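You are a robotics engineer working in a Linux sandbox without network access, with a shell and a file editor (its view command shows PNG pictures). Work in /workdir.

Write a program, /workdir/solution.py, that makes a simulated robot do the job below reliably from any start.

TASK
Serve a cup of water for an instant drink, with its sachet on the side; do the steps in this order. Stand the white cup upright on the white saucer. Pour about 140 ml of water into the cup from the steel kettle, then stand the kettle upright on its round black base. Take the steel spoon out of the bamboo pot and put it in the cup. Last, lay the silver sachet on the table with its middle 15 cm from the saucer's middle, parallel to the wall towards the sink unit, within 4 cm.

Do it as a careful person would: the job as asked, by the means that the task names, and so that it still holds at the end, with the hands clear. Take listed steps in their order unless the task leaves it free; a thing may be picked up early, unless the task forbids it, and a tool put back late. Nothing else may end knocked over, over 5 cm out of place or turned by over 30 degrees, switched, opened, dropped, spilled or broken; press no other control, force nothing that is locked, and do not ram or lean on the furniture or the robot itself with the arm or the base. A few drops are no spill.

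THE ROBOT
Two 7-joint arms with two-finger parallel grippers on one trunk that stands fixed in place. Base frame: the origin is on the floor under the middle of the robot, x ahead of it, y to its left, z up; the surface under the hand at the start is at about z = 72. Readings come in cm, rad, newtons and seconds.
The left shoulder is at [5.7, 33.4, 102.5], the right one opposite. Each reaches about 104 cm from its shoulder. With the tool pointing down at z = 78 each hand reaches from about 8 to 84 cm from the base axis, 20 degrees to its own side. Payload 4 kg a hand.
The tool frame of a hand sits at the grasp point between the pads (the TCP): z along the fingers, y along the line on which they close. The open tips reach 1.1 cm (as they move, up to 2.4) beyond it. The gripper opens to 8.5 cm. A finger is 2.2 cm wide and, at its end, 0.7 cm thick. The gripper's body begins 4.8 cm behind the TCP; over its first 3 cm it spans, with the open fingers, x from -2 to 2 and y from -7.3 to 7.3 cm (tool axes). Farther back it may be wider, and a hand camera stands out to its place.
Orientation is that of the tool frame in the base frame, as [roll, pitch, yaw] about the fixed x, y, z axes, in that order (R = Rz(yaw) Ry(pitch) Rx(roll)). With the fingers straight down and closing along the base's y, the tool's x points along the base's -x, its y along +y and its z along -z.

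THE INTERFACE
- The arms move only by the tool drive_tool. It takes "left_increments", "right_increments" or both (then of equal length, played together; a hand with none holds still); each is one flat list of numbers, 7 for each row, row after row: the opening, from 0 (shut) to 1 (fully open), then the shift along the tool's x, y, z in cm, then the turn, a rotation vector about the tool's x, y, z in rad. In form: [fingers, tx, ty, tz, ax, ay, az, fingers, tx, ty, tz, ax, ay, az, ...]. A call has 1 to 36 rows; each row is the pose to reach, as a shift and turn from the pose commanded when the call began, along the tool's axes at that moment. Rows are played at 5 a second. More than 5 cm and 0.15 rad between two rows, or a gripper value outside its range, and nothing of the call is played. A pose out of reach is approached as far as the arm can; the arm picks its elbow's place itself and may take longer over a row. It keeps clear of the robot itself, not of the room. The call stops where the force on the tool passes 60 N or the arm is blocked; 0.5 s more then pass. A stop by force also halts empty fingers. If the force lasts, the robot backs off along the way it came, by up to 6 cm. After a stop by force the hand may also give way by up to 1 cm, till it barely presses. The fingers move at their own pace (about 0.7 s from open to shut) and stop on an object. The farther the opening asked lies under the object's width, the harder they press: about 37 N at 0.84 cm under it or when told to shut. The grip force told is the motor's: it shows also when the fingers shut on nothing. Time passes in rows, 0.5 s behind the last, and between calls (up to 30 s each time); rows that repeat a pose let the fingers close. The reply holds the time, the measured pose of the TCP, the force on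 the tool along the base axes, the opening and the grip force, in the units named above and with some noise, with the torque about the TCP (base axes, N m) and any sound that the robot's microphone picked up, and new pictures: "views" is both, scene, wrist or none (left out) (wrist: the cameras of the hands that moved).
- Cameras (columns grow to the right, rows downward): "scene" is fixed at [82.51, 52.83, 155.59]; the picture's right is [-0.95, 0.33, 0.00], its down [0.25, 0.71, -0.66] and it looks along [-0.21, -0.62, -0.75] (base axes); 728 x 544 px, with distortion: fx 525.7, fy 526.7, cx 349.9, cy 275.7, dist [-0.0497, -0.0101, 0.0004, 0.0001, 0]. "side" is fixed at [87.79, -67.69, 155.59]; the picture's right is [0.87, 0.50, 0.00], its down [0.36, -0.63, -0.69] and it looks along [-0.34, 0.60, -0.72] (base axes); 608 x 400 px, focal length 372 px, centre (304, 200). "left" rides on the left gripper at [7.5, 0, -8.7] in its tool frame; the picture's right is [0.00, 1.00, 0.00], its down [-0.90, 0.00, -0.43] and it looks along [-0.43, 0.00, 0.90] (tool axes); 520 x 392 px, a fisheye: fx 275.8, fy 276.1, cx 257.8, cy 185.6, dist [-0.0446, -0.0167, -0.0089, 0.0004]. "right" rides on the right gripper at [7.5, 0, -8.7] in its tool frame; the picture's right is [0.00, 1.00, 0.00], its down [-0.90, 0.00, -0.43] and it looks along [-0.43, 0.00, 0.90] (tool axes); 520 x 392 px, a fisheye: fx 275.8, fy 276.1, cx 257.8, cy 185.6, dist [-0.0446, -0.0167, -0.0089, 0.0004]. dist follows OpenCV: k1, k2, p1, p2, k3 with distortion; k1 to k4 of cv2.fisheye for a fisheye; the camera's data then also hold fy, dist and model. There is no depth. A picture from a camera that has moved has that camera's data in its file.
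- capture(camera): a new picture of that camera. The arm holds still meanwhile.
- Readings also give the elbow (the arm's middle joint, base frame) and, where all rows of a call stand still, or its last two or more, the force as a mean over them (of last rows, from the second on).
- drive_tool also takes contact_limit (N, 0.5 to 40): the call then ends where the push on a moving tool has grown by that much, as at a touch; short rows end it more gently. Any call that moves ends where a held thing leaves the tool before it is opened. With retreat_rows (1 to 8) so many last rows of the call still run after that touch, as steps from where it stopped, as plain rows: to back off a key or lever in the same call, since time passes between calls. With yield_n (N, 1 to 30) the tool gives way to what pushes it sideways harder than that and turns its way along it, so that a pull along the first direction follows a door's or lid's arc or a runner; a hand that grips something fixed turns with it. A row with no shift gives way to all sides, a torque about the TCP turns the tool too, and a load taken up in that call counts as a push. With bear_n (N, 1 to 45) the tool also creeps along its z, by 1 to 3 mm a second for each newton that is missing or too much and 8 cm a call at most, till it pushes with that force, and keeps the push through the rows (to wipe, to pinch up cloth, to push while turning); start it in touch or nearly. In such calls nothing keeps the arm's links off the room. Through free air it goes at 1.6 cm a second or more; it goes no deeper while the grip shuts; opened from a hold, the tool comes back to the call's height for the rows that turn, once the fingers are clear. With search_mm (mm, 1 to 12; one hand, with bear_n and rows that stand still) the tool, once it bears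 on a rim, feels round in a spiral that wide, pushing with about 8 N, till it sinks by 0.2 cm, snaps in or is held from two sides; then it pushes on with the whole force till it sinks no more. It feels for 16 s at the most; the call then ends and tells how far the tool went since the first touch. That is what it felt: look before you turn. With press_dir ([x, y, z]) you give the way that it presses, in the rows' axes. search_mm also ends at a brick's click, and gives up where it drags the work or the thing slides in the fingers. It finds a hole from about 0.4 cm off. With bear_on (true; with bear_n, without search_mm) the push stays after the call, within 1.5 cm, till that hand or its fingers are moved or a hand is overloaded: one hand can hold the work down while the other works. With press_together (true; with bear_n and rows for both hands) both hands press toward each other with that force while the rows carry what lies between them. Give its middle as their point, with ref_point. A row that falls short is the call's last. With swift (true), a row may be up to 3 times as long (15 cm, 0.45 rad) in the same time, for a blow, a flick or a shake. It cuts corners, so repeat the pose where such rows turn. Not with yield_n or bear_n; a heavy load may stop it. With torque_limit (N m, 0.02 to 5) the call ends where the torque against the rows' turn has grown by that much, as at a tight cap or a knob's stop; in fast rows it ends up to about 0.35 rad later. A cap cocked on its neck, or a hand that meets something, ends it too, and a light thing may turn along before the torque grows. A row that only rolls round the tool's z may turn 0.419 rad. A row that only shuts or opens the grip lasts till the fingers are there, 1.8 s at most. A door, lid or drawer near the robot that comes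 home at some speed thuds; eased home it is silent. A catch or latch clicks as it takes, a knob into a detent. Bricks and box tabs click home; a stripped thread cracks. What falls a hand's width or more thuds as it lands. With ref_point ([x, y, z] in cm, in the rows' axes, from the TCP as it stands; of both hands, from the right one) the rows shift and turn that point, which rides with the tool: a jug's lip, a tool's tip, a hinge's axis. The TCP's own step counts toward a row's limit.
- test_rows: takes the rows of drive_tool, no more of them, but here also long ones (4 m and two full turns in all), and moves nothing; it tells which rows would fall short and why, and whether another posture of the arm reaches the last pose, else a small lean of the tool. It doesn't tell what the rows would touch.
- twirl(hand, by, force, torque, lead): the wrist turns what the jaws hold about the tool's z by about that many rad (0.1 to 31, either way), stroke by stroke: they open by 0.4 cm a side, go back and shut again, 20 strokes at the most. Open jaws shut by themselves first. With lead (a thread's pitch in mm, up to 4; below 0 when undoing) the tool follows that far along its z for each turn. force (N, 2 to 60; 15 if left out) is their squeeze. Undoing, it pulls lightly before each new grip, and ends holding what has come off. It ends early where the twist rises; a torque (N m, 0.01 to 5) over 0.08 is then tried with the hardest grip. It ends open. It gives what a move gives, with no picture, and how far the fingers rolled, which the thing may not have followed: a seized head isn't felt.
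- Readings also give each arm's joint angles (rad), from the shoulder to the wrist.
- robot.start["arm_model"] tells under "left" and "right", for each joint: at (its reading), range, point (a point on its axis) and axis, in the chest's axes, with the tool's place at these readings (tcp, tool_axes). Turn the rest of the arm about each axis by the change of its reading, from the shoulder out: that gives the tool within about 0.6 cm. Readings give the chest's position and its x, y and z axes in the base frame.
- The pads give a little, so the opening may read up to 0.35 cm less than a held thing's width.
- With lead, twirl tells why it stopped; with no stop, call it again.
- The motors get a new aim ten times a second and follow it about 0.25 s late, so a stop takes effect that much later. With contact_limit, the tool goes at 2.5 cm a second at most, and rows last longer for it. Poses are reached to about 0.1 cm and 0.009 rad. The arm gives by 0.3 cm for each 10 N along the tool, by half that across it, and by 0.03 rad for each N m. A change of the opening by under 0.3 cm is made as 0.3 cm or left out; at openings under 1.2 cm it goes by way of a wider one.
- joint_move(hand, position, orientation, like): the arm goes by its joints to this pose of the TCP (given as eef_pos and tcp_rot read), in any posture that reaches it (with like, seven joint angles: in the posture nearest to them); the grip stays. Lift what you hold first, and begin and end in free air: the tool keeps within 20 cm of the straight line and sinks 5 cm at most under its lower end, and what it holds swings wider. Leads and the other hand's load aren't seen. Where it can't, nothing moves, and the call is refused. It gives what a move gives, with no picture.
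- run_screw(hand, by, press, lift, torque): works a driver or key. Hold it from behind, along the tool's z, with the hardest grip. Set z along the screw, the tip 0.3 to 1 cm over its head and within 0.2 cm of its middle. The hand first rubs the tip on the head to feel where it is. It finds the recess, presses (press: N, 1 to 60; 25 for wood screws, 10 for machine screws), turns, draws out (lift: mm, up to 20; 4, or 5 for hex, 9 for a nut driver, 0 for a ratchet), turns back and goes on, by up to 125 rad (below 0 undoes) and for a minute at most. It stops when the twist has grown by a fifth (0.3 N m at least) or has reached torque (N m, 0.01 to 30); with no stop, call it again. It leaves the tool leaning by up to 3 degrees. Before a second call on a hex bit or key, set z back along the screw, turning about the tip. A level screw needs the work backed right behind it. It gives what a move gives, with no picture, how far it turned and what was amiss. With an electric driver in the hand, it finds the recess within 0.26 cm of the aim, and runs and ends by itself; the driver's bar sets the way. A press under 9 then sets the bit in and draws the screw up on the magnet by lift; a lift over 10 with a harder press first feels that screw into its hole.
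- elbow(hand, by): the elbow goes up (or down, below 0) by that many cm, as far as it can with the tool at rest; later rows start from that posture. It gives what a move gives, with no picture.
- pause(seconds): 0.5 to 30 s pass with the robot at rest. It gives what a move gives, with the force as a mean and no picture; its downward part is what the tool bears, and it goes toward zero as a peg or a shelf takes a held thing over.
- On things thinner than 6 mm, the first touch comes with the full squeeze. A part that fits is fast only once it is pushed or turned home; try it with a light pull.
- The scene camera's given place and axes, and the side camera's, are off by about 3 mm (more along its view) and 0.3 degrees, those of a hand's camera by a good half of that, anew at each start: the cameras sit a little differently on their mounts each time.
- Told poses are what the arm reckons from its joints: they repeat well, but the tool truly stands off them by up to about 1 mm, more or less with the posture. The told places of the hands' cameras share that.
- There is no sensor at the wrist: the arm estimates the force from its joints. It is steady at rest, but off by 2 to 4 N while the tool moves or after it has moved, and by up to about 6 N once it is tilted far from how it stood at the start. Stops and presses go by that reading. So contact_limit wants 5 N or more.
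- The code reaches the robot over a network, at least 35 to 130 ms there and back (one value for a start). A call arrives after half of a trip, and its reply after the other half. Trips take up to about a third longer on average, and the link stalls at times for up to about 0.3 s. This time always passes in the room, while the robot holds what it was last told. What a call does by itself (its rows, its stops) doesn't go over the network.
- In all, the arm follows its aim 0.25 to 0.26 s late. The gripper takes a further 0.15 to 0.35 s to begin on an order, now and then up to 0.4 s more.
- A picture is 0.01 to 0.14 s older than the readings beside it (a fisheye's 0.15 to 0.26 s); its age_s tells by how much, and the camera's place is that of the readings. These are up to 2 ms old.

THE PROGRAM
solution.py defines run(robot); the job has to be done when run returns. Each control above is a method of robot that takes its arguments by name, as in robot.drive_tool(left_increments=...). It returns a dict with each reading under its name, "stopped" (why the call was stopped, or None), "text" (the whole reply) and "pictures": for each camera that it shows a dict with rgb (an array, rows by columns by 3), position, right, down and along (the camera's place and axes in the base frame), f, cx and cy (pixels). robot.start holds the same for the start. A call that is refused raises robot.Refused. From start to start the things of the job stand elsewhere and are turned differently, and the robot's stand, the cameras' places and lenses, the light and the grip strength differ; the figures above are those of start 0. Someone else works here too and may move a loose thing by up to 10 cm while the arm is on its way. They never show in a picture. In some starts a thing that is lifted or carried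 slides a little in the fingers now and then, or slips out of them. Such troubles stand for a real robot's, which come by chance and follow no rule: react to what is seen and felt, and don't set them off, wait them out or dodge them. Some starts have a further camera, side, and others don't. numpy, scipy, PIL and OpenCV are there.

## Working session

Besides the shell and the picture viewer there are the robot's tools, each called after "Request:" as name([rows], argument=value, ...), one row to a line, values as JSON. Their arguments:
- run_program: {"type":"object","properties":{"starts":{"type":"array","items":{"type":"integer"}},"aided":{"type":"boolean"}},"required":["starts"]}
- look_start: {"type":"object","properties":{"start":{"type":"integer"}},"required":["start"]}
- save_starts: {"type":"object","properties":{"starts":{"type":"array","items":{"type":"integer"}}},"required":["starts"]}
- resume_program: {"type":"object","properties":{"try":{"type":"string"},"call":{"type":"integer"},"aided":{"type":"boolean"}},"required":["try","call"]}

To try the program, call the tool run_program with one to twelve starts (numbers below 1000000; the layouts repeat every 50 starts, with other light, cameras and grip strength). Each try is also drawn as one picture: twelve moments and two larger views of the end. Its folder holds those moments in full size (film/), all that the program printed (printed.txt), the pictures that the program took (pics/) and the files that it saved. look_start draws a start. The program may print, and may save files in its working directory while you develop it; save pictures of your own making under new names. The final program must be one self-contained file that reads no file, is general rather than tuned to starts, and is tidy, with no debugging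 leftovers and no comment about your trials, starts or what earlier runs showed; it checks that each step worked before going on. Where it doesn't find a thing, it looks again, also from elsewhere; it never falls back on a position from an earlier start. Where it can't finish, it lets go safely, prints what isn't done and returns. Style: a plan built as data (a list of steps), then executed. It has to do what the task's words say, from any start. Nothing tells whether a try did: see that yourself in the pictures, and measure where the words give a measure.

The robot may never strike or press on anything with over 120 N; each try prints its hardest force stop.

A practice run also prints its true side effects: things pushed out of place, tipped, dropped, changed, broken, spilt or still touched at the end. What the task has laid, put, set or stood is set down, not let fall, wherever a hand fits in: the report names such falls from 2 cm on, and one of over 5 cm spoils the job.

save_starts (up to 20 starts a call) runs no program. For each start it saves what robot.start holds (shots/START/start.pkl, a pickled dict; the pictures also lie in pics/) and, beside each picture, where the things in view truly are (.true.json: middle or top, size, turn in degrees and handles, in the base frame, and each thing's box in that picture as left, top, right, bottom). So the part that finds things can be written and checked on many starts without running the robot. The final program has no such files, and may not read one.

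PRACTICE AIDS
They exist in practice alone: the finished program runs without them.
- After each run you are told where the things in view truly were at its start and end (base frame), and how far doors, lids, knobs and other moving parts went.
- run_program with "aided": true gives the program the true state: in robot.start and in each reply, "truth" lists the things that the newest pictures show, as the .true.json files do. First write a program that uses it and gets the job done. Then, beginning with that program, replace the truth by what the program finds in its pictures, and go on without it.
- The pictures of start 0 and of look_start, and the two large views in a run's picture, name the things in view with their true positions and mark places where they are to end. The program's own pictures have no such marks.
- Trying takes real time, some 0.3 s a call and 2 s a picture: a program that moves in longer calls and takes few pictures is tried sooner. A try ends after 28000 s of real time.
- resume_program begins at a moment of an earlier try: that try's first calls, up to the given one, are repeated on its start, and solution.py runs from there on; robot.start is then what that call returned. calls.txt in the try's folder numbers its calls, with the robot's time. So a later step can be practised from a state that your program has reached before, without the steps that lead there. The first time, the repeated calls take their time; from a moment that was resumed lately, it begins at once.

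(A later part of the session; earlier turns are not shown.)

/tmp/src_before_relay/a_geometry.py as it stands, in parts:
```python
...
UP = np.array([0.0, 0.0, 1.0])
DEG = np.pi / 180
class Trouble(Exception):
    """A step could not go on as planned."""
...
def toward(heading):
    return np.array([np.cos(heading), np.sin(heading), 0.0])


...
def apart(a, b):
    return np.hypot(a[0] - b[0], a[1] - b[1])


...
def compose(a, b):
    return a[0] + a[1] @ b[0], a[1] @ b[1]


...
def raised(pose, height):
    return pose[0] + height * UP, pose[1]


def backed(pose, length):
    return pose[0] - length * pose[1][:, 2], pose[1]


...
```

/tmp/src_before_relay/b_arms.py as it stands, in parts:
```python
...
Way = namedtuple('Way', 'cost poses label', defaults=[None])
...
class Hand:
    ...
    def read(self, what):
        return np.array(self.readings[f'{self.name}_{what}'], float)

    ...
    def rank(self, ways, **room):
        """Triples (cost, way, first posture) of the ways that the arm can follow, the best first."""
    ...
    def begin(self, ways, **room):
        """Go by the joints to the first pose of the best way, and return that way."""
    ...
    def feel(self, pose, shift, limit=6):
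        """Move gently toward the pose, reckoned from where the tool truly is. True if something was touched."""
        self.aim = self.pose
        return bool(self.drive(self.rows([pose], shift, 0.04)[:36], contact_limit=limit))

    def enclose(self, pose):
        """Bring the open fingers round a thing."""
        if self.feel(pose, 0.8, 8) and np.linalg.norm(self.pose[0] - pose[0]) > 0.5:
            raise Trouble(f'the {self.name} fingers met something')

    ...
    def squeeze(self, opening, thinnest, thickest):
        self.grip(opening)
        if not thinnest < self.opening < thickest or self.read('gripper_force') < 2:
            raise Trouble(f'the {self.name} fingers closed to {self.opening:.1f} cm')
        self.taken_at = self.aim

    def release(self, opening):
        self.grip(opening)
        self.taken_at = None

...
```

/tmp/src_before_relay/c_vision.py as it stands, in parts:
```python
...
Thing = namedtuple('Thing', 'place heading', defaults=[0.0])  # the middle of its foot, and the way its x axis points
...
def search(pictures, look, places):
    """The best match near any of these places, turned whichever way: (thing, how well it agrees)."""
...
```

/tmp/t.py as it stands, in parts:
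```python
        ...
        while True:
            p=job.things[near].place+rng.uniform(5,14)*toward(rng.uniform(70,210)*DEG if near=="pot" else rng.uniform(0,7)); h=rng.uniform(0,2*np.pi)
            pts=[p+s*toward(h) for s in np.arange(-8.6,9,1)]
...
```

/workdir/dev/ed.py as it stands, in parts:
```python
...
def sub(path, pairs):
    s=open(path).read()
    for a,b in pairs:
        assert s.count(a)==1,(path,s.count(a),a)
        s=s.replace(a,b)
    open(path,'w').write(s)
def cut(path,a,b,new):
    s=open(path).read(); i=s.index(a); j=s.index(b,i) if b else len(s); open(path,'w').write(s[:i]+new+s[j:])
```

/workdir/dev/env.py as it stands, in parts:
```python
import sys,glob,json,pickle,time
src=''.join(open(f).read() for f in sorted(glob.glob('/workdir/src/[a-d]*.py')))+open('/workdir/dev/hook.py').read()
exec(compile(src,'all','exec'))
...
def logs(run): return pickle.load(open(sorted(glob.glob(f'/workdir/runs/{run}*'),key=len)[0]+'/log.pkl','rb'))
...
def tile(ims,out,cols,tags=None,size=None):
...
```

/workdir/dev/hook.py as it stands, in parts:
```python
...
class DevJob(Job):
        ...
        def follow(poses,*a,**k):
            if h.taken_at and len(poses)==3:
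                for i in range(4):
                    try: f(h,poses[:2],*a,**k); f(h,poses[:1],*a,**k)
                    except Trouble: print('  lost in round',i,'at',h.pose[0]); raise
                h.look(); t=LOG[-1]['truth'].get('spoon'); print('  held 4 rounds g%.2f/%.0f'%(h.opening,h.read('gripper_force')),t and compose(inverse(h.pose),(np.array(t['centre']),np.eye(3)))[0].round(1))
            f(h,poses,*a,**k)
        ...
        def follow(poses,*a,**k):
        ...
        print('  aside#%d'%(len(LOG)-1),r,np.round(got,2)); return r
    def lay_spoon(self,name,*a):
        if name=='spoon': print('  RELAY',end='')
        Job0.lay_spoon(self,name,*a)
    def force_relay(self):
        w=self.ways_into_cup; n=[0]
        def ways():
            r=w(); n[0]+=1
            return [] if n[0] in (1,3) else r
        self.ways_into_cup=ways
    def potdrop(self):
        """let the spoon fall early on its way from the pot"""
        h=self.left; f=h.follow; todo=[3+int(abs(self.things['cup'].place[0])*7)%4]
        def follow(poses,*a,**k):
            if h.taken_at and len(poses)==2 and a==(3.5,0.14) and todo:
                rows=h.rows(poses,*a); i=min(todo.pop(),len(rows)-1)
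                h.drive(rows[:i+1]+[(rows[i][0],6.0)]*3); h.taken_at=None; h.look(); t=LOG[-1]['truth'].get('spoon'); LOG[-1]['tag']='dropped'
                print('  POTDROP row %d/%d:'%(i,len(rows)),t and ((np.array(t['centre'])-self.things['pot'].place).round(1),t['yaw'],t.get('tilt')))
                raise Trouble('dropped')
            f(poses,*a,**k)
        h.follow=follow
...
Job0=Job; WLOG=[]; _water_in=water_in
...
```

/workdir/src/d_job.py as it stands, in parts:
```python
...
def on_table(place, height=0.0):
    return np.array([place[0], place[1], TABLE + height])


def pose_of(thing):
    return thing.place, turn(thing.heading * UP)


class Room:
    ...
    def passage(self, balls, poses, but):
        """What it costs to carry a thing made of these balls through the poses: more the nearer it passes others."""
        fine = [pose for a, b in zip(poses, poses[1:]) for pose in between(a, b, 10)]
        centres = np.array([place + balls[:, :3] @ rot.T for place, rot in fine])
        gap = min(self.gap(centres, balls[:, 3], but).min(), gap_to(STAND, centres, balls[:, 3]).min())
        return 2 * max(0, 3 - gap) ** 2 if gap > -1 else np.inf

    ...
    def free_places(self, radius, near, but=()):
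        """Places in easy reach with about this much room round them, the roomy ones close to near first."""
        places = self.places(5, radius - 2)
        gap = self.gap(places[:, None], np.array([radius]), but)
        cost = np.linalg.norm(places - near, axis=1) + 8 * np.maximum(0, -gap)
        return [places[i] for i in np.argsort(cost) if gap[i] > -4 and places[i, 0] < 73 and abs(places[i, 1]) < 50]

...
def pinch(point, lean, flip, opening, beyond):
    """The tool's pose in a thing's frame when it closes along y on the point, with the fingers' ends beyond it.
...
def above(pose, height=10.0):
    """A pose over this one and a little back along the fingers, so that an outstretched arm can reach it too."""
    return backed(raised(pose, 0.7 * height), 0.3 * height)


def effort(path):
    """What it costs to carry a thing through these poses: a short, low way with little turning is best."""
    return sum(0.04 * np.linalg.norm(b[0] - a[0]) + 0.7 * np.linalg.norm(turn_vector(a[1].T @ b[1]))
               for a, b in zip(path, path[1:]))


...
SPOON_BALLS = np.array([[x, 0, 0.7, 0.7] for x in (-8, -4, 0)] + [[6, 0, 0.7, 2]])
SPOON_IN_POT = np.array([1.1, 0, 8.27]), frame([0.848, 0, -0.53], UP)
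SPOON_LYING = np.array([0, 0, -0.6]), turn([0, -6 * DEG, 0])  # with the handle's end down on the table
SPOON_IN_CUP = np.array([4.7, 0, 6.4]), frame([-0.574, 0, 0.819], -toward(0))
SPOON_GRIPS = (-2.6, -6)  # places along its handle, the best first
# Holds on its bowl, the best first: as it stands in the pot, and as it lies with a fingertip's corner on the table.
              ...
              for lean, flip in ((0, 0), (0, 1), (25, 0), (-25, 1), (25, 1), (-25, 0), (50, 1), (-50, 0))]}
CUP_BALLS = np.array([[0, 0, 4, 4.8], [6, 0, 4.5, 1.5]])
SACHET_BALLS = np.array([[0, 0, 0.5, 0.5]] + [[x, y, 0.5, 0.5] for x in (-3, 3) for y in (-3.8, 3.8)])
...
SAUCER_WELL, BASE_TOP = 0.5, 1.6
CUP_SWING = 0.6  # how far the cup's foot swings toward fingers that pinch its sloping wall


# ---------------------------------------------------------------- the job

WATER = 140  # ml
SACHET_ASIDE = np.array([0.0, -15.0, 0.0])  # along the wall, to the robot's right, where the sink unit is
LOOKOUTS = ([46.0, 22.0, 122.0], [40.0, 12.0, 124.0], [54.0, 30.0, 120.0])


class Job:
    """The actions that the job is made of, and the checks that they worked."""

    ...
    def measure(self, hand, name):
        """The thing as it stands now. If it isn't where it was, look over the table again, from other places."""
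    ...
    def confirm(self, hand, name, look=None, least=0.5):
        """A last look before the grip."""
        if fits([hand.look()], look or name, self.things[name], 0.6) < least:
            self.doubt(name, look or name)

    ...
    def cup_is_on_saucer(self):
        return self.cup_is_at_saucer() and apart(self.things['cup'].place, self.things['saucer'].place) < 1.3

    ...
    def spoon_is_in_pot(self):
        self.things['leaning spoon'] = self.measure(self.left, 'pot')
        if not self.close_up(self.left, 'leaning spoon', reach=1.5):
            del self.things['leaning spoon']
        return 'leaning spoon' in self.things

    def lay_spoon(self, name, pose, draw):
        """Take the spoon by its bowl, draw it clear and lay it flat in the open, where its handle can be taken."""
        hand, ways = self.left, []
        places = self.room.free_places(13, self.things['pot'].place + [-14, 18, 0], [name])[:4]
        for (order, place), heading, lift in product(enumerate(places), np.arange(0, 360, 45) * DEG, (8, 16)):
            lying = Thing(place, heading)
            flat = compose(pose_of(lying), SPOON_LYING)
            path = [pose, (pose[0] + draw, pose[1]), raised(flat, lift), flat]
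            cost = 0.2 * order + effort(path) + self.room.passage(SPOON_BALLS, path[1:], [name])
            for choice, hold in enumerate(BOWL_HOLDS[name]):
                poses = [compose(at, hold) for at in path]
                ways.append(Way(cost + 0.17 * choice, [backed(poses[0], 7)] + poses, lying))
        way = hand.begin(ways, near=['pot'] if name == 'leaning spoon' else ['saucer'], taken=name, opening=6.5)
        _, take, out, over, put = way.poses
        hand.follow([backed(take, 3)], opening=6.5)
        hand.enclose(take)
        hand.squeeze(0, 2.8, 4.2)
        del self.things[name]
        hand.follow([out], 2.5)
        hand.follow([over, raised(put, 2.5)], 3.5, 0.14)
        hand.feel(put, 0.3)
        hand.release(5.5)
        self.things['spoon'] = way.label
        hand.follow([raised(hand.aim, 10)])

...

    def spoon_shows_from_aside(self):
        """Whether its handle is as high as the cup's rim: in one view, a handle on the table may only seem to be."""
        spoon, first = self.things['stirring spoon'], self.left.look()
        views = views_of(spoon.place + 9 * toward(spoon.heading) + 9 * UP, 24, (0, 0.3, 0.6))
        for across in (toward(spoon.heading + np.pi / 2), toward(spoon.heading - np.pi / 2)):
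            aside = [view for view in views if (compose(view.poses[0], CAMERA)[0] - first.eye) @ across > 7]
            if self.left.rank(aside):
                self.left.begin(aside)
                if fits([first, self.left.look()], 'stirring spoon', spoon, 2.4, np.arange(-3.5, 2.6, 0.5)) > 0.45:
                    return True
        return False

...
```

Request:
run_program(starts=[3,17,1,4,25,20,7,38], aided=true)

```text
start 3: the program ran to its end; ended at 453 s after 358 calls; force stops 0; side effects: none; picture: runs/047_start3/film.png
truly, at the start (base frame, cm): cup middle [41.3, 23.9, 75.0], turned -113.0 degrees; saucer middle [64.1, 1.2, 72.9], turned -90.0 degrees; electric kettle middle [53.2, -31.2, 82.9], turned -133.0 degrees; kettle base top [93.4, -20.4, 73.6], turned 103.0 degrees; spoon middle [73.7, 21.1, 79.9], turned 142.0 degrees; drink sachet middle [70.8, -22.2, 72.5], turned 100.0 degrees; pale worktable top top [72.7, -9.0, 72.0], turned -90.0 degrees; kettle lid middle [55.6, -28.6, 92.6], turned to -0.0 degrees (shut 0.0, open 78.0); kettle switch middle [48.3, -36.4, 93.7], turned to 0.0 degrees (shut 0.0, open 14.0); bamboo pot middle [75.0, 20.0, 77.0], turned -90.0 degrees; tear strip middle [66.8, -22.9, 72.5], turned 100.0 degrees
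truly, at the end (base frame, cm): cup middle [63.6, -0.2, 75.5], turned -115.0 degrees; saucer middle [64.1, 1.2, 72.9], turned -90.0 degrees; electric kettle middle [53.2, -31.2, 82.9], turned -133.0 degrees; kettle base top [93.4, -20.4, 73.6], turned 103.0 degrees; spoon middle [71.2, 7.3, 73.6], turned -176.0 degrees; drink sachet middle [70.8, -22.2, 72.5], turned 100.0 degrees; pale worktable top top [72.7, -9.0, 72.0], turned -90.0 degrees; kettle switch middle [48.3, -36.4, 93.7], turned to 0.0 degrees (shut 0.0, open 14.0); bamboo pot middle [75.0, 20.0, 77.0], turned -90.0 degrees; kettle lid middle [55.6, -28.6, 92.6], turned to -0.0 degrees (shut 0.0, open 78.0); tear strip middle [66.8, -22.9, 72.5], turned 100.0 degrees
truly, parts that move: kettle lid turns from 0 (shut) to 78 (open) degrees: -0 at the start, -0 to -0 on the way, -0 at the end; kettle switch turns from 0 (shut) to 14 (open) degrees: 0 at the start, 0 to 0 on the way, 0 at the end
  POTDROP row 4/24: (array([-16.8,  15.5,   0.7]), 104.0, 176)
Trouble while trying to put the spoon in the cup: dropped.
  see#23 spoon off 9.1 sc 0.72 err 1.0 2
  see#24 spoon off 0.1 sc 0.92 err 0.9 1
  RELAY  see#25 spoon off 2.9 sc 0.81 err 0.3 2
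  lean 0 g1.17  DROP at 7.3: (array([7.1, 6.1, 1.6]), -176.0, 15)
Trouble while trying to put the spoon in the cup: dropped.
  see#28 stirring spoon off 2.2 sc 0.68 err -1.0 0
  aside#30 False [0.08]
  see#36 spoon off inf sc 0.44 err 0.3 2
  see#37 spoon off 3.8 sc 0.55 err 0.5 4
  see#42 spoon off 1.0 sc 0.49 err 0.4 2
  RELAYTrouble while trying to put the spoon in the cup: the left arm finds no clear way.
  see#43 stirring spoon off inf sc 0.40 err -1.0 0
  see#44 stirring spoon off inf sc 0.42 err -1.0 0
  see#50 spoon off inf sc 0.42 err 2.4 1
  see#51 spoon off 1.0 sc 0.57 err 1.2 1
  RELAYTrouble while trying to put the spoon in the cup: the left arm finds no clear way.
  see#52 stirring spoon off inf sc 0.45 err -1.0 0
  see#53 stirring spoon off inf sc 0.43 err -1.0 0
  see#59 spoon off 0.6 sc 0.53 err 0.6 0
  RELAYTrouble while trying to put the spoon in the cup: the left arm finds no clear way.
  see#60 stirring spoon off inf sc 0.40 err -1.0 0
  see#61 stirring spoon off inf sc 0.46 err -1.0 0
  see#67 spoon off 0.9 sc 0.47 err 0.4 0
  RELAYTrouble while trying to put the spoon in the cup: the left arm finds no clear way.
  see#75 spoon off 1.3 sc 0.52 err 0.9 1
  RELAYTrouble while trying to put the spoon in the cup: the left arm finds no clear way.
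  see#76 stirring spoon off inf sc 0.45 err -1.0 0
  see#77 stirring spoon off inf sc 0.45 err -1.0 0
  see#83 spoon off 0.6 sc 0.54 err 0.3 0
  RELAYTrouble while trying to put the spoon in the cup: the left arm finds no clear way.
  see#85 stirring spoon off inf sc 0.43 err -1.0 0
  see#91 spoon off 0.3 sc 0.46 err 0.2 2
  RELAYTrouble while trying to put the spoon in the cup: the left arm finds no clear way.
  see#99 spoon off 1.0 sc 0.52 err 1.0 1
  RELAYTrouble while trying to put the spoon in the cup: the left arm finds no clear way.
  see#100 stirring spoon off inf sc 0.42 err -1.0 0
  see#101 stirring spoon off inf sc 0.40 err -1.0 0
TROUBLE in 5 step failed

start 17: the program ran to its end; ended at 430 s after 318 calls; force stops 1, the hardest at 60 N; side effects: none; picture: runs/047_start17/film.png
truly, at the start (base frame, cm): cup middle [42.5, 12.6, 75.0], turned 39.0 degrees; saucer middle [64.3, 3.2, 72.9], turned -90.0 degrees; electric kettle middle [60.7, -40.2, 82.9], turned -100.0 degrees; kettle base top [89.3, -18.4, 73.6], turned -74.0 degrees; spoon middle [73.7, 21.1, 79.9], turned 142.0 degrees; drink sachet middle [85.8, 4.0, 72.5], turned 122.0 degrees; pale worktable top top [72.7, -9.0, 72.0], turned -90.0 degrees; kettle lid middle [61.2, -36.8, 92.6], turned to -0.0 degrees (shut 0.0, open 78.0); kettle switch middle [59.5, -47.3, 93.7], turned to 0.0 degrees (shut 0.0, open 14.0)
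truly, at the end (base frame, cm): cup middle [65.4, 4.0, 75.5], turned 42.0 degrees; saucer middle [64.3, 3.2, 72.9], turned -90.0 degrees; electric kettle middle [60.7, -40.2, 82.9], turned -100.0 degrees; kettle base top [89.3, -18.4, 73.6], turned -74.0 degrees; spoon middle [64.8, 6.8, 78.9], turned -95.0 degrees; drink sachet middle [85.8, 4.0, 72.5], turned 122.0 degrees; pale worktable top top [72.7, -9.0, 72.0], turned -90.0 degrees; kettle switch middle [59.5, -47.3, 93.7], turned to 0.0 degrees (shut 0.0, open 14.0); kettle lid middle [61.2, -36.8, 92.6], turned to -0.0 degrees (shut 0.0, open 78.0)
truly, parts that move: kettle lid turns from 0 (shut) to 78 (open) degrees: -0 at the start, -0 to -0 on the way, -0 at the end; kettle switch turns from 0 (shut) to 14 (open) degrees: 0 at the start, 0 to 0 on the way, 0 at the end
Trouble while trying to put the spoon in the cup: left hand: stopped in row 5 (left hand): the held thing left the tool; the commanded pose is now the measured one.
  POTDROP row 6/27: (array([-16.4,  10.4,   0.7]), 158.0, 176)
Trouble while trying to put the spoon in the cup: dropped.
  see#27 spoon off 5.5 sc 0.78 err 0.6 1
  RELAYTrouble while trying to put the spoon in the cup: left hand: stopped in row 3 (left hand): the held thing left the tool; the commanded pose is now the measured one.
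  see#36 spoon off 5.5 sc 0.97 err 0.3 1
  lean 0 g1.16  DROP at 9.6: (array([ 2.5, 16.1,  0.7]), -136.0, 176)
Trouble while trying to put the spoon in the cup: dropped.
  see#47 spoon off 5.2 sc 0.89 err 0.1 1
  RELAYTrouble while trying to put the spoon in the cup: the left fingers closed to 2.5 cm.
  RELAYTrouble while trying to put the spoon in the cup: the left fingers closed to 0.0 cm.
  RELAYTrouble while trying to put the spoon in the cup: left hand: stopped in row 3 (left hand): the held thing left the tool; the commanded pose is now the measured one.
  see#66 stirring spoon off inf sc 0.43 err -1.0 0
  see#72 spoon off 5.7 sc 0.89 err 0.1 0
  RELAY  lean 0 g1.19  see#76 stirring spoon off 1.8 sc 1.00 err -1.0 0

start 1: the program ran to its end; ended at 326 s after 239 calls; force stops 0; side effects: none; picture: runs/047_start1/film.png
truly, at the start (base frame, cm): cup middle [54.5, 38.1, 75.0], turned 6.0 degrees; saucer middle [42.6, -7.7, 72.9], turned -90.0 degrees; electric kettle middle [47.4, -40.3, 82.9], turned -30.0 degrees; kettle base top [90.6, -21.6, 73.6], turned -114.0 degrees; spoon middle [73.7, 16.1, 79.9], turned 142.0 degrees; drink sachet middle [63.4, 0.7, 72.5], turned -41.0 degrees; pale worktable top top [72.7, -14.0, 72.0], turned -90.0 degrees; kettle lid middle [44.4, -38.6, 92.6], turned to -0.0 degrees (shut 0.0, open 78.0); kettle switch middle [53.6, -43.8, 93.7], turned to 0.0 degrees (shut 0.0, open 14.0)
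truly, at the end (base frame, cm): cup middle [43.9, -8.0, 75.5], turned -1.0 degrees; saucer middle [42.6, -7.7, 72.9], turned -90.0 degrees; electric kettle middle [47.4, -40.3, 82.9], turned -30.0 degrees; kettle base top [90.6, -21.6, 73.6], turned -114.0 degrees; spoon middle [44.1, -4.0, 78.1], turned -111.0 degrees; drink sachet middle [63.4, 0.7, 72.5], turned -41.0 degrees; pale worktable top top [72.7, -14.0, 72.0], turned -90.0 degrees; kettle lid middle [44.4, -38.6, 92.6], turned to -0.0 degrees (shut 0.0, open 78.0); kettle switch middle [53.6, -43.8, 93.7], turned to 0.0 degrees (shut 0.0, open 14.0)
truly, parts that move: kettle lid turns from 0 (shut) to 78 (open) degrees: -0 at the start, -0 to -0 on the way, -0 at the end; kettle switch turns from 0 (shut) to 14 (open) degrees: 0 at the start, 0 to 0 on the way, 0 at the end
Trouble while trying to stand the cup on the saucer: the left fingers met something.
  see#11 cup off 6.8 sc 0.73 err 0.0 2
  POTDROP row 5/27: (array([-17.1,   8.4,   0.7]), 167.0, 6)
Trouble while trying to put the spoon in the cup: dropped.
  see#27 spoon off 7.2 sc 0.83 err 0.4 1
  RELAYTrouble while trying to put the spoon in the cup: left hand: stopped in row 4 (left hand): the held thing left the tool; the commanded pose is now the measured one.
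  see#36 spoon off 6.1 sc 0.73 err 0.3 1
  lean 0 g1.10  DROP at 8.5: (array([ 9.1, 16.2,  0.7]), -136.0, 6)
Trouble while trying to put the spoon in the cup: dropped.
  see#40 stirring spoon off inf sc 0.44 err -1.0 0
  see#41 stirring spoon off inf sc 0.49 err -1.0 0
  see#47 spoon off 3.3 sc 0.92 err 0.4 0
  RELAYTrouble while trying to put the spoon in the cup: left hand: stopped in row 5 (left hand): the held thing left the tool; the commanded pose is now the measured one.
  see#56 spoon off 6.0 sc 0.98 err 0.3 0
  lean 0 g1.06

start 4: the program ran to its end; ended at 279 s after 214 calls; force stops 0; side effects: none; picture: runs/047_start4/film.png
truly, at the start (base frame, cm): cup middle [46.8, 34.2, 75.0], turned 92.0 degrees; saucer middle [52.5, 3.0, 72.9], turned -90.0 degrees; electric kettle middle [55.2, -33.5, 82.9], turned 53.0 degrees; kettle base top [93.8, -36.9, 73.6], turned -9.0 degrees; spoon middle [73.7, 16.1, 79.9], turned 142.0 degrees; drink sachet middle [94.5, 0.2, 72.5], turned 166.0 degrees; pale worktable top top [72.7, -14.0, 72.0], turned -90.0 degrees; kettle switch middle [59.5, -27.8, 93.7], turned to 0.0 degrees (shut 0.0, open 14.0); kettle lid middle [53.0, -36.3, 92.6], turned to -0.0 degrees (shut 0.0, open 78.0); bamboo pot middle [75.0, 15.0, 77.0], turned -90.0 degrees
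truly, at the end (base frame, cm): cup middle [52.6, 4.0, 75.5], turned 111.0 degrees; saucer middle [53.1, 2.5, 72.9], turned -76.0 degrees; electric kettle middle [55.2, -33.5, 82.9], turned 53.0 degrees; kettle base top [93.8, -36.9, 73.6], turned -9.0 degrees; spoon middle [55.2, 6.6, 78.1], turned -124.0 degrees; drink sachet middle [94.5, 0.2, 72.5], turned 166.0 degrees; pale worktable top top [72.7, -14.0, 72.0], turned -90.0 degrees; kettle lid middle [53.0, -36.3, 92.6], turned to -0.0 degrees (shut 0.0, open 78.0); kettle switch middle [59.5, -27.8, 93.7], turned to 0.0 degrees (shut 0.0, open 14.0)
truly, parts that move: kettle switch turns from 0 (shut) to 14 (open) degrees: 0 at the start, 0 to 0 on the way, 0 at the end; kettle lid turns from 0 (shut) to 78 (open) degrees: -0 at the start, -0 to -0 on the way, -0 at the end
  held#9 inside of the cup -0.25 err 8.2
Trouble while trying to stand the cup on the saucer: the cup seems to have moved.
  see#12 cup off 8.3 sc 0.74 err 0.2 1
  POTDROP row 5/27: (array([-15.2,  11.9,   0.7]), 144.0, 176)
Trouble while trying to put the spoon in the cup: dropped.
  see#28 spoon off 4.9 sc 0.91 err 0.4 1
  see#29 spoon off 0.3 sc 0.84 err 0.7 1
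  RELAYTrouble while trying to put the spoon in the cup: left hand: stopped in row 5 (left hand): the held thing left the tool; the commanded pose is now the measured one.
  see#37 spoon off 7.7 sc 0.74 err 0.4 1
  lean 0 g1.12  DROP at 9.1: (array([ 9.9, 10.3,  0.7]), -175.0, 6)
Trouble while trying to put the spoon in the cup: dropped.
  see#48 spoon off 2.8 sc 0.68 err 0.5 0
  RELAY  lean 0 g1.08

start 25: the program ran to its end; ended at 289 s after 204 calls; force stops 0; side effects: none; picture: runs/047_start25/film.png
truly, at the start (base frame, cm): cup middle [42.5, 37.9, 75.0], turned -165.0 degrees; saucer middle [44.9, 9.5, 72.9], turned -90.0 degrees; electric kettle middle [56.9, -24.5, 82.9], turned -14.0 degrees; kettle base top [91.5, -12.2, 73.6], turned 121.0 degrees; spoon middle [73.7, 26.1, 79.9], turned 142.0 degrees; drink sachet middle [84.5, 27.1, 72.5], turned 18.0 degrees; pale worktable top top [72.7, -4.0, 72.0], turned -90.0 degrees; kettle lid middle [53.5, -23.6, 92.6], turned to -0.0 degrees (shut 0.0, open 78.0); kettle switch middle [63.8, -26.2, 93.7], turned to 0.0 degrees (shut 0.0, open 14.0); bamboo pot middle [75.0, 25.0, 77.0], turned -90.0 degrees
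truly, at the end (base frame, cm): cup middle [43.5, 9.1, 75.5], turned -163.0 degrees; saucer middle [44.9, 9.5, 72.9], turned -90.0 degrees; electric kettle middle [56.9, -24.5, 82.9], turned -14.0 degrees; kettle base top [91.5, -12.2, 73.6], turned 121.0 degrees; spoon middle [48.3, 11.9, 78.1], turned -147.0 degrees; drink sachet middle [84.5, 27.1, 72.5], turned 18.0 degrees; pale worktable top top [72.7, -4.0, 72.0], turned -90.0 degrees; kettle lid middle [53.5, -23.6, 92.6], turned to -0.0 degrees (shut 0.0, open 78.0); kettle switch middle [63.8, -26.2, 93.7], turned to 0.0 degrees (shut 0.0, open 14.0); kitchen scale tare button middle [68.4, -70.5, 73.9], slid to -0.0 (shut 0.0, open 0.2)
truly, parts that move: kettle lid turns from 0 (shut) to 78 (open) degrees: -0 at the start, -0 to -0 on the way, -0 at the end; kettle switch turns from 0 (shut) to 14 (open) degrees: 0 at the start, 0 to 0 on the way, 0 at the end; kitchen scale tare button slides from 0 (shut) to 2 (open) mm: -0 at the start, -0 to -0 on the way, -0 at the end
  POTDROP row 4/24: (array([-21.2,   9.7,   0.7]), 99.0, 176)
Trouble while trying to put the spoon in the cup: dropped.
  see#23 spoon off 11.1 sc 0.83 err 0.4 3
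  see#24 spoon off 0.5 sc 0.83 err 0.9 0
  RELAYTrouble while trying to put the spoon in the cup: left hand: stopped in row 3 (left hand): the held thing left the tool; the commanded pose is now the measured one.
  see#32 spoon off 5.3 sc 1.00 err 0.3 0
  see#33 spoon off 0.5 sc 0.92 err 0.8 1
  held#34 spoon 0.85 err 0.8
  lean 0 g1.22  DROP at 8.2: (array([10.2, 10.1,  0.7]), 159.0, 6)
Trouble while trying to put the spoon in the cup: dropped.
  see#43 spoon off 5.6 sc 0.80 err 0.5 1
  RELAY  lean 0 g1.09

start 20: the program ran to its end; ended at 340 s after 238 calls; force stops 0; side effects: none; picture: runs/047_start20/film.png
truly, at the start (base frame, cm): cup middle [50.7, 42.4, 75.0], turned -83.0 degrees; saucer middle [47.0, 13.8, 72.9], turned -90.0 degrees; electric kettle middle [68.5, -16.6, 82.9], turned -93.0 degrees; kettle base top [98.8, -31.9, 73.6], turned 28.0 degrees; spoon middle [78.7, 21.1, 79.9], turned 142.0 degrees; drink sachet middle [98.5, -1.1, 72.5], turned -130.0 degrees; pale worktable top top [77.7, -9.0, 72.0], turned -90.0 degrees; kettle lid middle [68.7, -13.1, 92.6], turned to -0.0 degrees (shut 0.0, open 78.0); kettle switch middle [68.2, -23.7, 93.7], turned to 0.0 degrees (shut 0.0, open 14.0); bamboo pot middle [80.0, 20.0, 77.0], turned -90.0 degrees
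truly, at the end (base frame, cm): cup middle [47.6, 12.5, 75.5], turned -77.0 degrees; saucer middle [47.0, 13.8, 72.9], turned -90.0 degrees; electric kettle middle [68.5, -16.6, 82.9], turned -93.0 degrees; kettle base top [98.8, -31.9, 73.6], turned 28.0 degrees; spoon middle [51.3, 15.5, 78.1], turned -160.0 degrees; drink sachet middle [98.5, -1.1, 72.5], turned -130.0 degrees; pale worktable top top [77.7, -9.0, 72.0], turned -90.0 degrees; kettle switch middle [68.2, -23.7, 93.7], turned to 0.0 degrees (shut 0.0, open 14.0)
truly, parts that move: kettle lid turns from 0 (shut) to 78 (open) degrees: -0 at the start, -0 to -0 on the way, -0 at the end; kettle switch turns from 0 (shut) to 14 (open) degrees: 0 at the start, 0 to 0 on the way, 0 at the end
  held#9 inside of the cup -0.22 err 7.6
Trouble while trying to stand the cup on the saucer: the cup seems to have moved.
  see#12 cup off 7.8 sc 0.97 err 0.2 1
  see#15 saucer off inf sc 0.31 err 0.3 0
  POTDROP row 4/27: (array([-8.9,  8.8,  0.7]), 122.0, 176)
Trouble while trying to put the spoon in the cup: dropped.
  RELAYTrouble while trying to put the spoon in the cup: the left fingers closed to 0.9 cm.
  see#36 spoon off 0.3 sc 0.74 err 0.7 0
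  held#37 spoon 0.65 err 0.7
  lean 0 g1.20  DROP at 8.8: (array([15.4,  1.9,  0.7]), 163.0, 176)
Trouble while trying to put the spoon in the cup: dropped.
  see#39 stirring spoon off inf sc 0.48 err -1.0 0
  see#40 stirring spoon off inf sc 0.53 err -1.0 0
  see#46 spoon off 5.0 sc 1.00 err 0.1 2
  RELAYTrouble while trying to put the spoon in the cup: left hand: stopped in row 5 (left hand): the held thing left the tool; the commanded pose is now the measured one.
  see#49 stirring spoon off inf sc 0.51 err -1.0 0
  see#55 spoon off 5.8 sc 0.98 err 0.4 0
  lean 0 g1.12

start 7: the program ran to its end; ended at 271 s after 206 calls; force stops 0; side effects: none; picture: runs/047_start7/film.png
truly, at the start (base frame, cm): cup middle [34.4, 21.7, 75.0], turned 70.0 degrees; saucer middle [31.3, 0.6, 72.9], turned -90.0 degrees; electric kettle middle [40.5, -26.8, 82.9], turned 44.0 degrees; kettle base top [77.0, -28.7, 73.6], turned -156.0 degrees; spoon middle [58.7, 16.1, 79.9], turned 142.0 degrees; drink sachet middle [89.0, -9.5, 72.5], turned -140.0 degrees; pale worktable top top [57.7, -14.0, 72.0], turned -90.0 degrees; kettle switch middle [45.6, -21.8, 93.7], turned to 0.0 degrees (shut 0.0, open 14.0); kettle lid middle [38.0, -29.3, 92.6], turned to -0.0 degrees (shut 0.0, open 78.0); bamboo pot middle [60.0, 15.0, 77.0], turned -90.0 degrees
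truly, at the end (base frame, cm): cup middle [31.7, 1.5, 75.5], turned 71.0 degrees; saucer middle [31.3, 0.6, 72.9], turned -90.0 degrees; electric kettle middle [40.5, -26.8, 82.9], turned 44.0 degrees; kettle base top [77.0, -28.7, 73.6], turned -156.0 degrees; spoon middle [35.1, 2.1, 78.1], turned -156.0 degrees; drink sachet middle [89.0, -9.5, 72.5], turned -140.0 degrees; pale worktable top top [57.7, -14.0, 72.0], turned -90.0 degrees; kettle lid middle [38.0, -29.3, 92.6], turned to -0.0 degrees (shut 0.0, open 78.0); kettle switch middle [45.6, -21.8, 93.7], turned to 0.0 degrees (shut 0.0, open 14.0); mug middle [73.0, -52.0, 76.7], turned -150.0 degrees; kitchen scale middle [62.0, -75.0, 72.9], turned -90.0 degrees; kitchen scale tare button middle [53.4, -80.5, 73.9], slid to -0.0 (shut 0.0, open 0.2)
truly, parts that move: kettle switch turns from 0 (shut) to 14 (open) degrees: 0 at the start, 0 to 0 on the way, 0 at the end; kettle lid turns from 0 (shut) to 78 (open) degrees: -0 at the start, -0 to -0 on the way, -0 at the end; kitchen scale tare button slides from 0 (shut) to 2 (open) mm: -0 at the start, -0 to -0 on the way, -0 at the end
  POTDROP row 5/21: (array([-11.3,  17.6,   0.7]), 131.0, 176)
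Trouble while trying to put the spoon in the cup: dropped.
  see#23 spoon off 5.4 sc 0.97 err 0.9 0
  see#24 spoon off 0.2 sc 0.95 err 1.1 1
  RELAYTrouble while trying to put the spoon in the cup: the left fingers closed to 2.6 cm.
  see#32 spoon off 0.7 sc 0.99 err 0.7 1
  held#33 spoon 0.84 err 0.7
  lean 0 g1.20  DROP at 7.1: (array([10.1, 10. ,  0.7]), 177.0, 7)
Trouble while trying to put the spoon in the cup: dropped.
  rim#41 True [-0.2   0.37  0.  ]
  see#42 spoon off 2.9 sc 0.99 err 0.3 0
  RELAYTrouble while trying to put the spoon in the cup: the left arm finds no clear way.
  rim#49 True [-0.27  0.37  0.  ]
  lean 0 g1.12

start 38: the program ran to its end; ended at 191 s after 134 calls; force stops 0; side effects: none; picture: runs/047_start38/film.png
truly, at the start (base frame, cm): cup middle [63.8, 35.2, 75.0], turned 23.0 degrees; saucer middle [52.5, 5.5, 72.9], turned -90.0 degrees; electric kettle middle [48.2, -28.2, 82.9], turned 128.0 degrees; kettle base top [100.9, -22.7, 73.6], turned -6.0 degrees; spoon middle [73.7, 21.1, 79.9], turned 142.0 degrees; drink sachet middle [86.1, 0.4, 72.5], turned -60.0 degrees; pale worktable top top [72.7, -9.0, 72.0], turned -90.0 degrees; kettle switch middle [43.8, -22.6, 93.7], turned to 0.0 degrees (shut 0.0, open 14.0); kettle lid middle [50.3, -31.0, 92.6], turned to -0.0 degrees (shut 0.0, open 78.0); bamboo pot middle [75.0, 20.0, 77.0], turned -90.0 degrees
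truly, at the end (base frame, cm): cup middle [53.7, 5.7, 75.5], turned 25.0 degrees; saucer middle [52.5, 5.5, 72.9], turned -90.0 degrees; electric kettle middle [48.2, -28.2, 82.9], turned 128.0 degrees; kettle base top [100.9, -22.7, 73.6], turned -6.0 degrees; spoon middle [59.1, 22.3, 72.7], turned -130.0 degrees; drink sachet middle [86.1, 0.4, 72.5], turned -60.0 degrees; pale worktable top top [72.7, -9.0, 72.0], turned -90.0 degrees; kettle lid middle [50.3, -31.0, 92.6], turned to -0.0 degrees (shut 0.0, open 78.0); kettle switch middle [43.8, -22.6, 93.7], turned to 0.0 degrees (shut 0.0, open 14.0)
truly, parts that move: kettle switch turns from 0 (shut) to 14 (open) degrees: 0 at the start, 0 to 0 on the way, 0 at the end; kettle lid turns from 0 (shut) to 78 (open) degrees: -0 at the start, -0 to -0 on the way, -0 at the end
  POTDROP row 6/24: (array([-12.7,   4.2,   0.7]), -157.0, 0)
Trouble while trying to put the spoon in the cup: dropped.
  see#23 spoon off 6.6 sc 0.94 err 0.5 1
  RELAY  lean 0 g1.21  DROP at 8.2: (array([ 6.6, 16.9,  0.7]), -130.0, 7)
Trouble while trying to put the spoon in the cup: dropped.
  see#28 stirring spoon off 1.1 sc 0.48 err -1.0 0
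  aside#31 True [0.3  0.47]
```

```bash
cd /workdir
grep -n -B4 "left the tool" runs/047_start17/trace.txt | cut -c1-150 | head -20; grep -n -B2 -A1 "force on the tool\|60 N" runs/047_start17/trace.txt | cut -c1-220 | head; for r in runs/04[4-7]*; do grep -h "left the tool" $r/printed.txt | sed 's/.*stopped in row \([0-9]*\).*/\1/' | tr '\n' ' ' | sed "s|^|$(basename $r): |"; done | fold -w 200; echo; sed -n 1,3p runs/044_start316/calls.txt | cut -c1-200
```

```text
62-94.9 5 l drive p[64.45, 28.39, 86.21] F[9.1, -3.1, 0.6] M[0.0, 0.61, -0.68] g8.53/0 
63-95.9 5 l drive p[67.56, 25.92, 85.52] F[6.2, -4.6, 0.8] M[-0.01, 0.58, -0.27] g6.53/0 
64-97.7 5 l drive p[69.88, 24.06, 84.94] F[7.8, -3.3, 0.2] M[-0.1, 0.61, -0.36] g6.53/0 
65-99.1 5 l drive p[69.85, 24.08, 84.98] F[7.0, -2.4, 0.6] M[-0.07, 0.77, -0.57] g3.81/34 
66:100.5 5 l drive p[68.28, 25.39, 94.29] F[7.7, -1.8, -1.5] M[-0.23, 0.29, -0.68] g0.00/25  | stopped in row 5 (left hand): the held thing left the t
--
119-171.3 5 l drive p[53.33, 31.97, 81.21] F[0.7, -1.3, -0.2] M[0.02, 0.16, 0.01] g8.53/0 
120-172.8 5 l drive p[53.29, 31.99, 77.22] F[2.1, -0.5, 0.2] M[-0.07, 0.23, 0.04] g6.53/0 
121-174.6 5 l drive p[53.36, 31.99, 74.23] F[0.9, 0.1, 0.4] M[-0.02, 0.13, 0.04] g6.53/0 
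122-176.5 5 l drive p[53.54, 31.93, 75.03] F[-0.9, -3.2, 14.3] M[0.38, 0.14, -0.02] g2.99/33 
123:177.5 5 l drive p[53.37, 32.01, 80.23] F[0.2, -0.4, 0.3] M[0.17, -0.06, 0.01] g0.07/2  | stopped in row 3 (left hand): the held thing left the too
--
256-343.3 5 l drive p[64.72, 14.25, 80.76] F[1.2, -0.2, -1.5] M[0.09, 0.22, 0.02] g8.47/0  | stops so far: 1, the hardest at 60 N
257-344.3 5 l drive p[64.81, 14.27, 76.77] F[-0.2, -0.4, -0.3] M[-0.04, 0.21, 0.15] g6.49/0  | stops so far: 1, the hardest at 60 N
258-345.9 5 l drive p[64.73, 14.23, 74.33] F[-0.3, -1.7, 1.0] M[0.25, 0.02, 0.13] g6.49/0  | stops so far: 1, the hardest at 60 N
259-348.4 5 l drive p[65.01, 14.13, 75.11] F[0.5, 0.4, 12.8] M[0.17, 0.36, -0.04] g2.96/29  | stops so far: 1, the hardest at 60 N
260:349.4 5 l drive p[64.72, 14.2, 79.14] F[0.8, 0.1, -0.7] M[0.08, 0.09, -0.04] g1.97/0  | stops so far: 1, the hardest at 60 N | stopped in row 3 (l
43-66.1 2 l captu p[61.15, 6.19, 84.86] F[0.9, -1.9, -0.6] M[0.32, 0.19, 0.07] g0.68/34 taken
44-67.5 2 l drive p[61.52, 5.76, 80.54] F[0.3, -1.8, -2.3] M[0.2, 0.1, 0.11] g0.68/34 
45:69.5 2 l drive p[61.54, 5.74, 79.27] F[-0.3, -0.9, 0.2] M[0.26, 0.04, 0.0] g0.68/34  | stopped in row 7 (left hand): the force on the tool changed by as much as was asked; the commanded pose now lies on the row's line
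46-70.9 2 l drive p[61.56, 5.73, 79.27] F[0.5, -0.6, 0.5] M[0.16, 0.15, 0.09] g2.99/0 
--
226-306.6 5 l drive p[63.63, 14.7, 77.24] F[0.4, -0.6, -0.3] M[0.1, -0.01, 0.13] g6.49/0 
227-308.4 5 l drive p[63.6, 14.79, 74.24] F[-0.2, -0.7, -0.3] M[0.14, 0.05, 0.03] g6.49/0 
228:310.0 5 l drive p[63.98, 14.59, 75.52] F[0.4, -0.2, 4.6] M[0.04, 0.2, 0.1] g0.00/24  | stops so far: 1, the hardest at 60 N | stopped in row 1 (left hand): the force on the tool passed its limit at 60 N (the readings
229:310.8 5 l drive p[63.99, 14.58, 75.52] F[0.5, -0.2, 4.5] M[0.02, 0.19, 0.1] g0.00/24  | stops so far: 1, the hardest at 60 N
230:312.6 5 l drive p[63.99, 14.59, 75.54] F[0.9, -0.1, -0.8] M[0.02, 0.11, 0.02] g2.01/0  | stops so far: 1, the hardest at 60 N
044_start311: 19 044_start314: 27 044_start316: 7 4 7 046_start1: 5 046_start17: 5 046_start25: 10 047_start1: 4 5 047_start17: 5 3 3 047_start20: 5 047_start25: 3 047_start4: 5 
1 5.4 s drive_tool
2 6.6 s joint_move
3 7.8 s drive_tool
```

```bash
cd /workdir; python3 - <<'EOF'
import glob,re
for f in sorted(glob.glob('runs/0[34]*/trace.txt')):
    L=open(f).read().split('\n'); o=[]
    for i,l in enumerate(L[:-3]):
        m=re.search(r' l drive p\[.*?, ([\d.]+)\] F\[(.*?)\].* g([\d.]+)/(\d+)',l); p=re.search(r'F\[(.*?)\].* g([\d.]+)/(\d+)',L[i-1])
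        if m and p and 82<float(m[1])<88 and 2.8<float(m[3])<4.3 and int(m[4])>10 and float(p[2])>6:
            nxt=[re.search(r' g([\d.]+)/',L[i+k])[1] for k in (1,2)]
            o.append('%s/%s>%s'%(m[3],m[4],'>'.join(nxt)))
    if o: print(f.split('/')[1][1:].replace('_start',':'),*o,end=' | ')
EOF
```

```text
37:125 3.81/38>3.81>0.00 | 37:66 3.84/37>3.84>3.84 | 37:88 3.83/23>3.83>3.83 | 45:0 3.85/36>3.85>3.85 | 45:1 3.80/26>3.80>3.69 | 45:17 3.81/33>3.81>3.81 | 45:25 3.81/42>3.81>3.81 | 45:3 3.81/36>3.81>3.81 | 45:4 3.83/27>3.83>3.83 | 46:0 3.81/37>3.81>3.81 | 46:1 3.80/26>0.00>2.01 3.84/26>3.84>3.80 | 46:17 3.84/34>0.00>2.01 | 46:25 3.81/42>3.81>0.00 | 46:3 3.81/36>3.81>3.81 | 46:4 3.83/27>3.83>3.83 | 47:1 3.80/26>3.80>6.00 | 47:17 3.81/34>0.00>2.01 3.84/34>3.84>5.98 | 47:20 3.80/23>3.80>6.04 | 47:25 3.81/42>3.81>5.98 | 47:3 3.81/36>3.81>6.01 | 47:38 3.81/38>3.81>6.00 | 47:4 3.83/27>3.83>5.99 | 47:7 3.80/45>3.80>6.00 | 
```

```bash
cd /workdir; cat > /tmp/e.py <<'EOF'
exec(open('/workdir/dev/ed.py').read())
P='/workdir/src/d_job.py'
cut(P,"SPOON_GRIPS = ","CUP_BALLS = ",'''# Grips on its handle (place, lean, flip), the best first. The leaning ones are for a spoon that lies awkwardly.
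SPOON_GRIPS = [(along, 0, flip) for along in (-2.6, -6) for flip in (0, 1)]
LEANING_GRIPS = [(along, side * lean * DEG, flip) for lean in (25, 48) for along in (-2.6, 1.2, -5)
                 for side in (1, -1) for flip in (0, 1)]
''')
sub(P,[("""CUP_SWING = 0.6  # how far the cup's foot swings toward fingers that pinch its sloping wall
""",'''CUP_SWING = 0.6  # how far the cup's foot swings toward fingers that pinch its sloping wall


def ways_by_handle(path, grips, cost, label):
    """Ways to carry the lying spoon along the path, taken with the fingertips' lowest corners on the table."""
    ways = []
    for order, (along, lean, flip) in enumerate(grips):
        hold = pinch([along - 1.1 * np.sign(lean) * np.cos(lean), 0, 1.1 * abs(np.sin(lean))], lean, flip, 1, 0)
        poses = [compose(pose, hold) for pose in path]
        ways.append(Way(cost + 2 * (order // 2), [above(poses[0], 12)] + poses + [above(poses[-1])], label))
    return ways
''')])
cut(P,"    def lay_spoon(self, name, pose, draw):","    def spoon_shows_from_aside(self):",'''    def places_for_spoon(self):
        return self.room.free_places(13, self.things['pot'].place + [-14, 18, 0], ['spoon'])[:4]

    def spoon_from_pot(self):
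        """The spoon stands bowl up. Take it by the bowl and lay it flat, so that it can be taken by the handle."""
        if not self.spoon_is_in_pot():
            return
        hand, places, ways = self.left, self.places_for_spoon(), []
        standing = compose(pose_of(self.things['leaning spoon']), SPOON_IN_POT)
        drawn = standing[0] + 11.5 * UP + 2.5 * toward(self.things['leaning spoon'].heading), standing[1]
        for (order, place), heading, lift in product(enumerate(places), np.arange(0, 360, 45) * DEG, (8, 16)):
            lying = Thing(place, heading)
            flat = compose(pose_of(lying), SPOON_LYING)
            path = [standing, drawn, raised(flat, lift), flat]
            cost = 0.2 * order + effort(path) + self.room.passage(SPOON_BALLS, path[1:], ['leaning spoon', 'spoon'])
            for lean, flip in ((30 * DEG, 0), (42 * DEG, 0), (45 * DEG, 1), (60 * DEG, 1)):
                poses = [compose(pose, pinch([6, 0, 1.1], lean, flip, 3.6, 0.9)) for pose in path]
                ways.append(Way(cost + lean, [backed(poses[0], 7)] + poses, lying))
        way = hand.begin(ways, near=['pot'], taken='leaning spoon', opening=6.5)
        _, take, out, over, put = way.poses
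        hand.follow([backed(take, 3)], opening=6.5)
        hand.enclose(take)
        hand.squeeze(0, 2.8, 4.2)
        del self.things['leaning spoon']
        hand.follow([out], 2.5)
        hand.follow([over, raised(put, 2.5)], 3.5, 0.14)
        hand.feel(put, 0.3)
        hand.release(5.5)
        self.things['spoon'] = way.label
        hand.follow([raised(hand.aim, 10)])

    def ways_into_cup(self, spoon):
        cup, ways = self.things['cup'], []
        for heading, lift in product(cup.heading + np.arange(45, 316, 30) * DEG, (7, 15)):
            resting = compose(pose_of(Thing(cup.place, heading)), SPOON_IN_CUP)
            path = [pose_of(spoon), raised(pose_of(spoon), lift), raised(resting, 9), resting]
            end = cup.place + 11 * toward(heading)
            cost = effort(path) + self.room.passage(SPOON_BALLS, path[1:3], ['spoon'])
            cost += 0.3 * max(0, self.room.edge + 12 - end[0])
            cost += sum(0.3 * max(0, 20 - apart(end, at)) for at in (self.sachet_place, self.things['sachet'].place))
            ways += ways_by_handle(path, SPOON_GRIPS, cost, Thing(cup.place, heading))
        return ways

    def ways_into_open(self, spoon):
        ways = []
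        for place, by, lift in product(self.places_for_spoon()[::3], (-0.6, 0.6), (5, 13)):
            lying = Thing(place, spoon.heading + by)
            path = [pose_of(spoon), raised(pose_of(spoon), lift), raised(pose_of(lying), lift), pose_of(lying)]
            cost = effort(path) + self.room.passage(SPOON_BALLS, path[1:], ['spoon'])
            ways += ways_by_handle(path, SPOON_GRIPS + LEANING_GRIPS, cost, lying)
        return ways

    def carry_spoon(self, ways, **room):
        """Take the lying spoon along the best of the ways. Returns where it is then."""
        hand = self.left
        way = hand.begin(ways, **room)
        _, take, high, over, put, clear = way.poses
        hand.follow([above(take, 7)])
        self.confirm(hand, 'spoon', least=0.35)
        hand.follow([raised(take, 2)], opening=2.6)
        hand.follow([raised(take, 0.8)], 0.6)
        if hand.feel(raised(take, -0.05), 0.15, 15):
            raise Trouble('a finger came down on the spoon')
        hand.squeeze(0, 0.45, 1.7)
        del self.things['spoon']
        hand.follow([high, over, raised(put, 4)], 3.5, 0.14)
        hand.feel(put, 0.4)
        hand.release(2.5)
        hand.follow([backed(hand.aim, 2), clear], 2)
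        return way.label

    def spoon_to_cup(self):
        hand, room = self.left, dict(near=['cup', 'saucer'], taken='spoon', opening=3)
        self.things.pop('stirring spoon', None)
        self.cup_is_on_saucer()
        self.things.setdefault('spoon', Thing(on_table(self.trouble_at)))  # if it slipped, look there first
        spoon = self.measure(hand, 'spoon')
        if not hand.rank(self.ways_into_cup(spoon), **room):  # it is hemmed in, or too far out
            self.things['spoon'] = self.carry_spoon(self.ways_into_open(spoon), **room)
            spoon = self.measure(hand, 'spoon')
        self.things['stirring spoon'] = self.carry_spoon(self.ways_into_cup(spoon), **room)

''')
sub(P,[("np.arange(-3.5, 2.6, 0.5)) > 0.45","np.arange(-3.5, 2.6, 0.5)) > 0.6")])
H='/workdir/dev/hook.py'
cut(H,"    def lay_spoon(self,name,*a):","    def force_relay(self):",'''    def ways_into_open(self,*a):
        print('  RELAY',end=''); return Job0.ways_into_open(self,*a)
''')
cut(H,"    def force_relay(self):","    def potdrop(self):",'''    def force_relay(self):
        w=self.ways_into_cup; n=[0]; o=self.ways_into_open
        def ways(*a):
            r=w(*a); n[0]+=1
            return [] if n[0] in (1,) else r
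        def opn(*a):
            r=o(*a); k=len(SPOON_GRIPS+LEANING_GRIPS); return [x._replace(cost=self.left.random.uniform(0,9)) if i%k>3 and np.isfinite(x.cost) else x._replace(cost=x.cost+20) for i,x in enumerate(r)]
        self.ways_into_cup=ways; self.ways_into_open=opn
''')
EOF
python3 /tmp/e.py; python3 dev/lint.py
sed -i 's/rng.uniform(70,210)\*DEG if/rng.uniform(60,260)*DEG if/' /tmp/t.py
export OMP_NUM_THREADS=1; (SEED=0 python3 /tmp/t.py > /tmp/t0.txt 2>&1 & SEED=1 python3 /tmp/t.py > /tmp/t1.txt 2>&1; wait); cat /tmp/t0.txt /tmp/t1.txt
cat > /tmp/v.py <<'EOF'
exec(open('/workdir/dev/env.py').read())
L=logs('047_start38'); M=logs('047_start3')
tile([L[i]['pic']['rgb'] for i in (28,29,31)]+[M[i]['pic']['rgb'] for i in (28,36,42)],'/tmp/v.png',3,['38:28','38:29','38:31','3:28','3:36','3:42'],(416,314))
EOF
python3 /tmp/v.py; grep -h "aside#" runs/04[5-7]*/printed.txt | tr '\n' ' '
```

```text
once: ['run']
1447 lines
18 ok ok okR ok
23 ok ok ok okR
36 okR ok okR ok
4 ok ok ok ok
2 ok ok ok ok
3 ok okR ok okR
34 ok ok ok ok
24 ok ok ok ok
20 ok okR okR ok
26 FAIL(pot d9 hd33 x71)R ok ok ok
1 ok okR ok ok
11 ok ok ok ok
15 ok ok ok ok
25 ok ok ok ok
37 ok okR ok ok
23 ok ok okR okR
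30 okR FAIL(pot d8 hd85 x71)R FAIL(pot d9 hd55 x73)R ok
6 okR ok okR ok
27 ok okR ok ok
49 okR ok ok ok
3 ok ok ok ok
28 ok ok ok ok
9 ok okR ok ok
33 okR FAIL(pot d11 hd124 x71)R okR ok
  aside#47 True [1.]   aside#29 False [0.07 0.26]   aside#73 False [0.04 0.16]   aside#41 True [0.36 0.7 ]   aside#47 True [0.54]   aside#30 False [0.08]   aside#31 True [0.3  0.47] 
```

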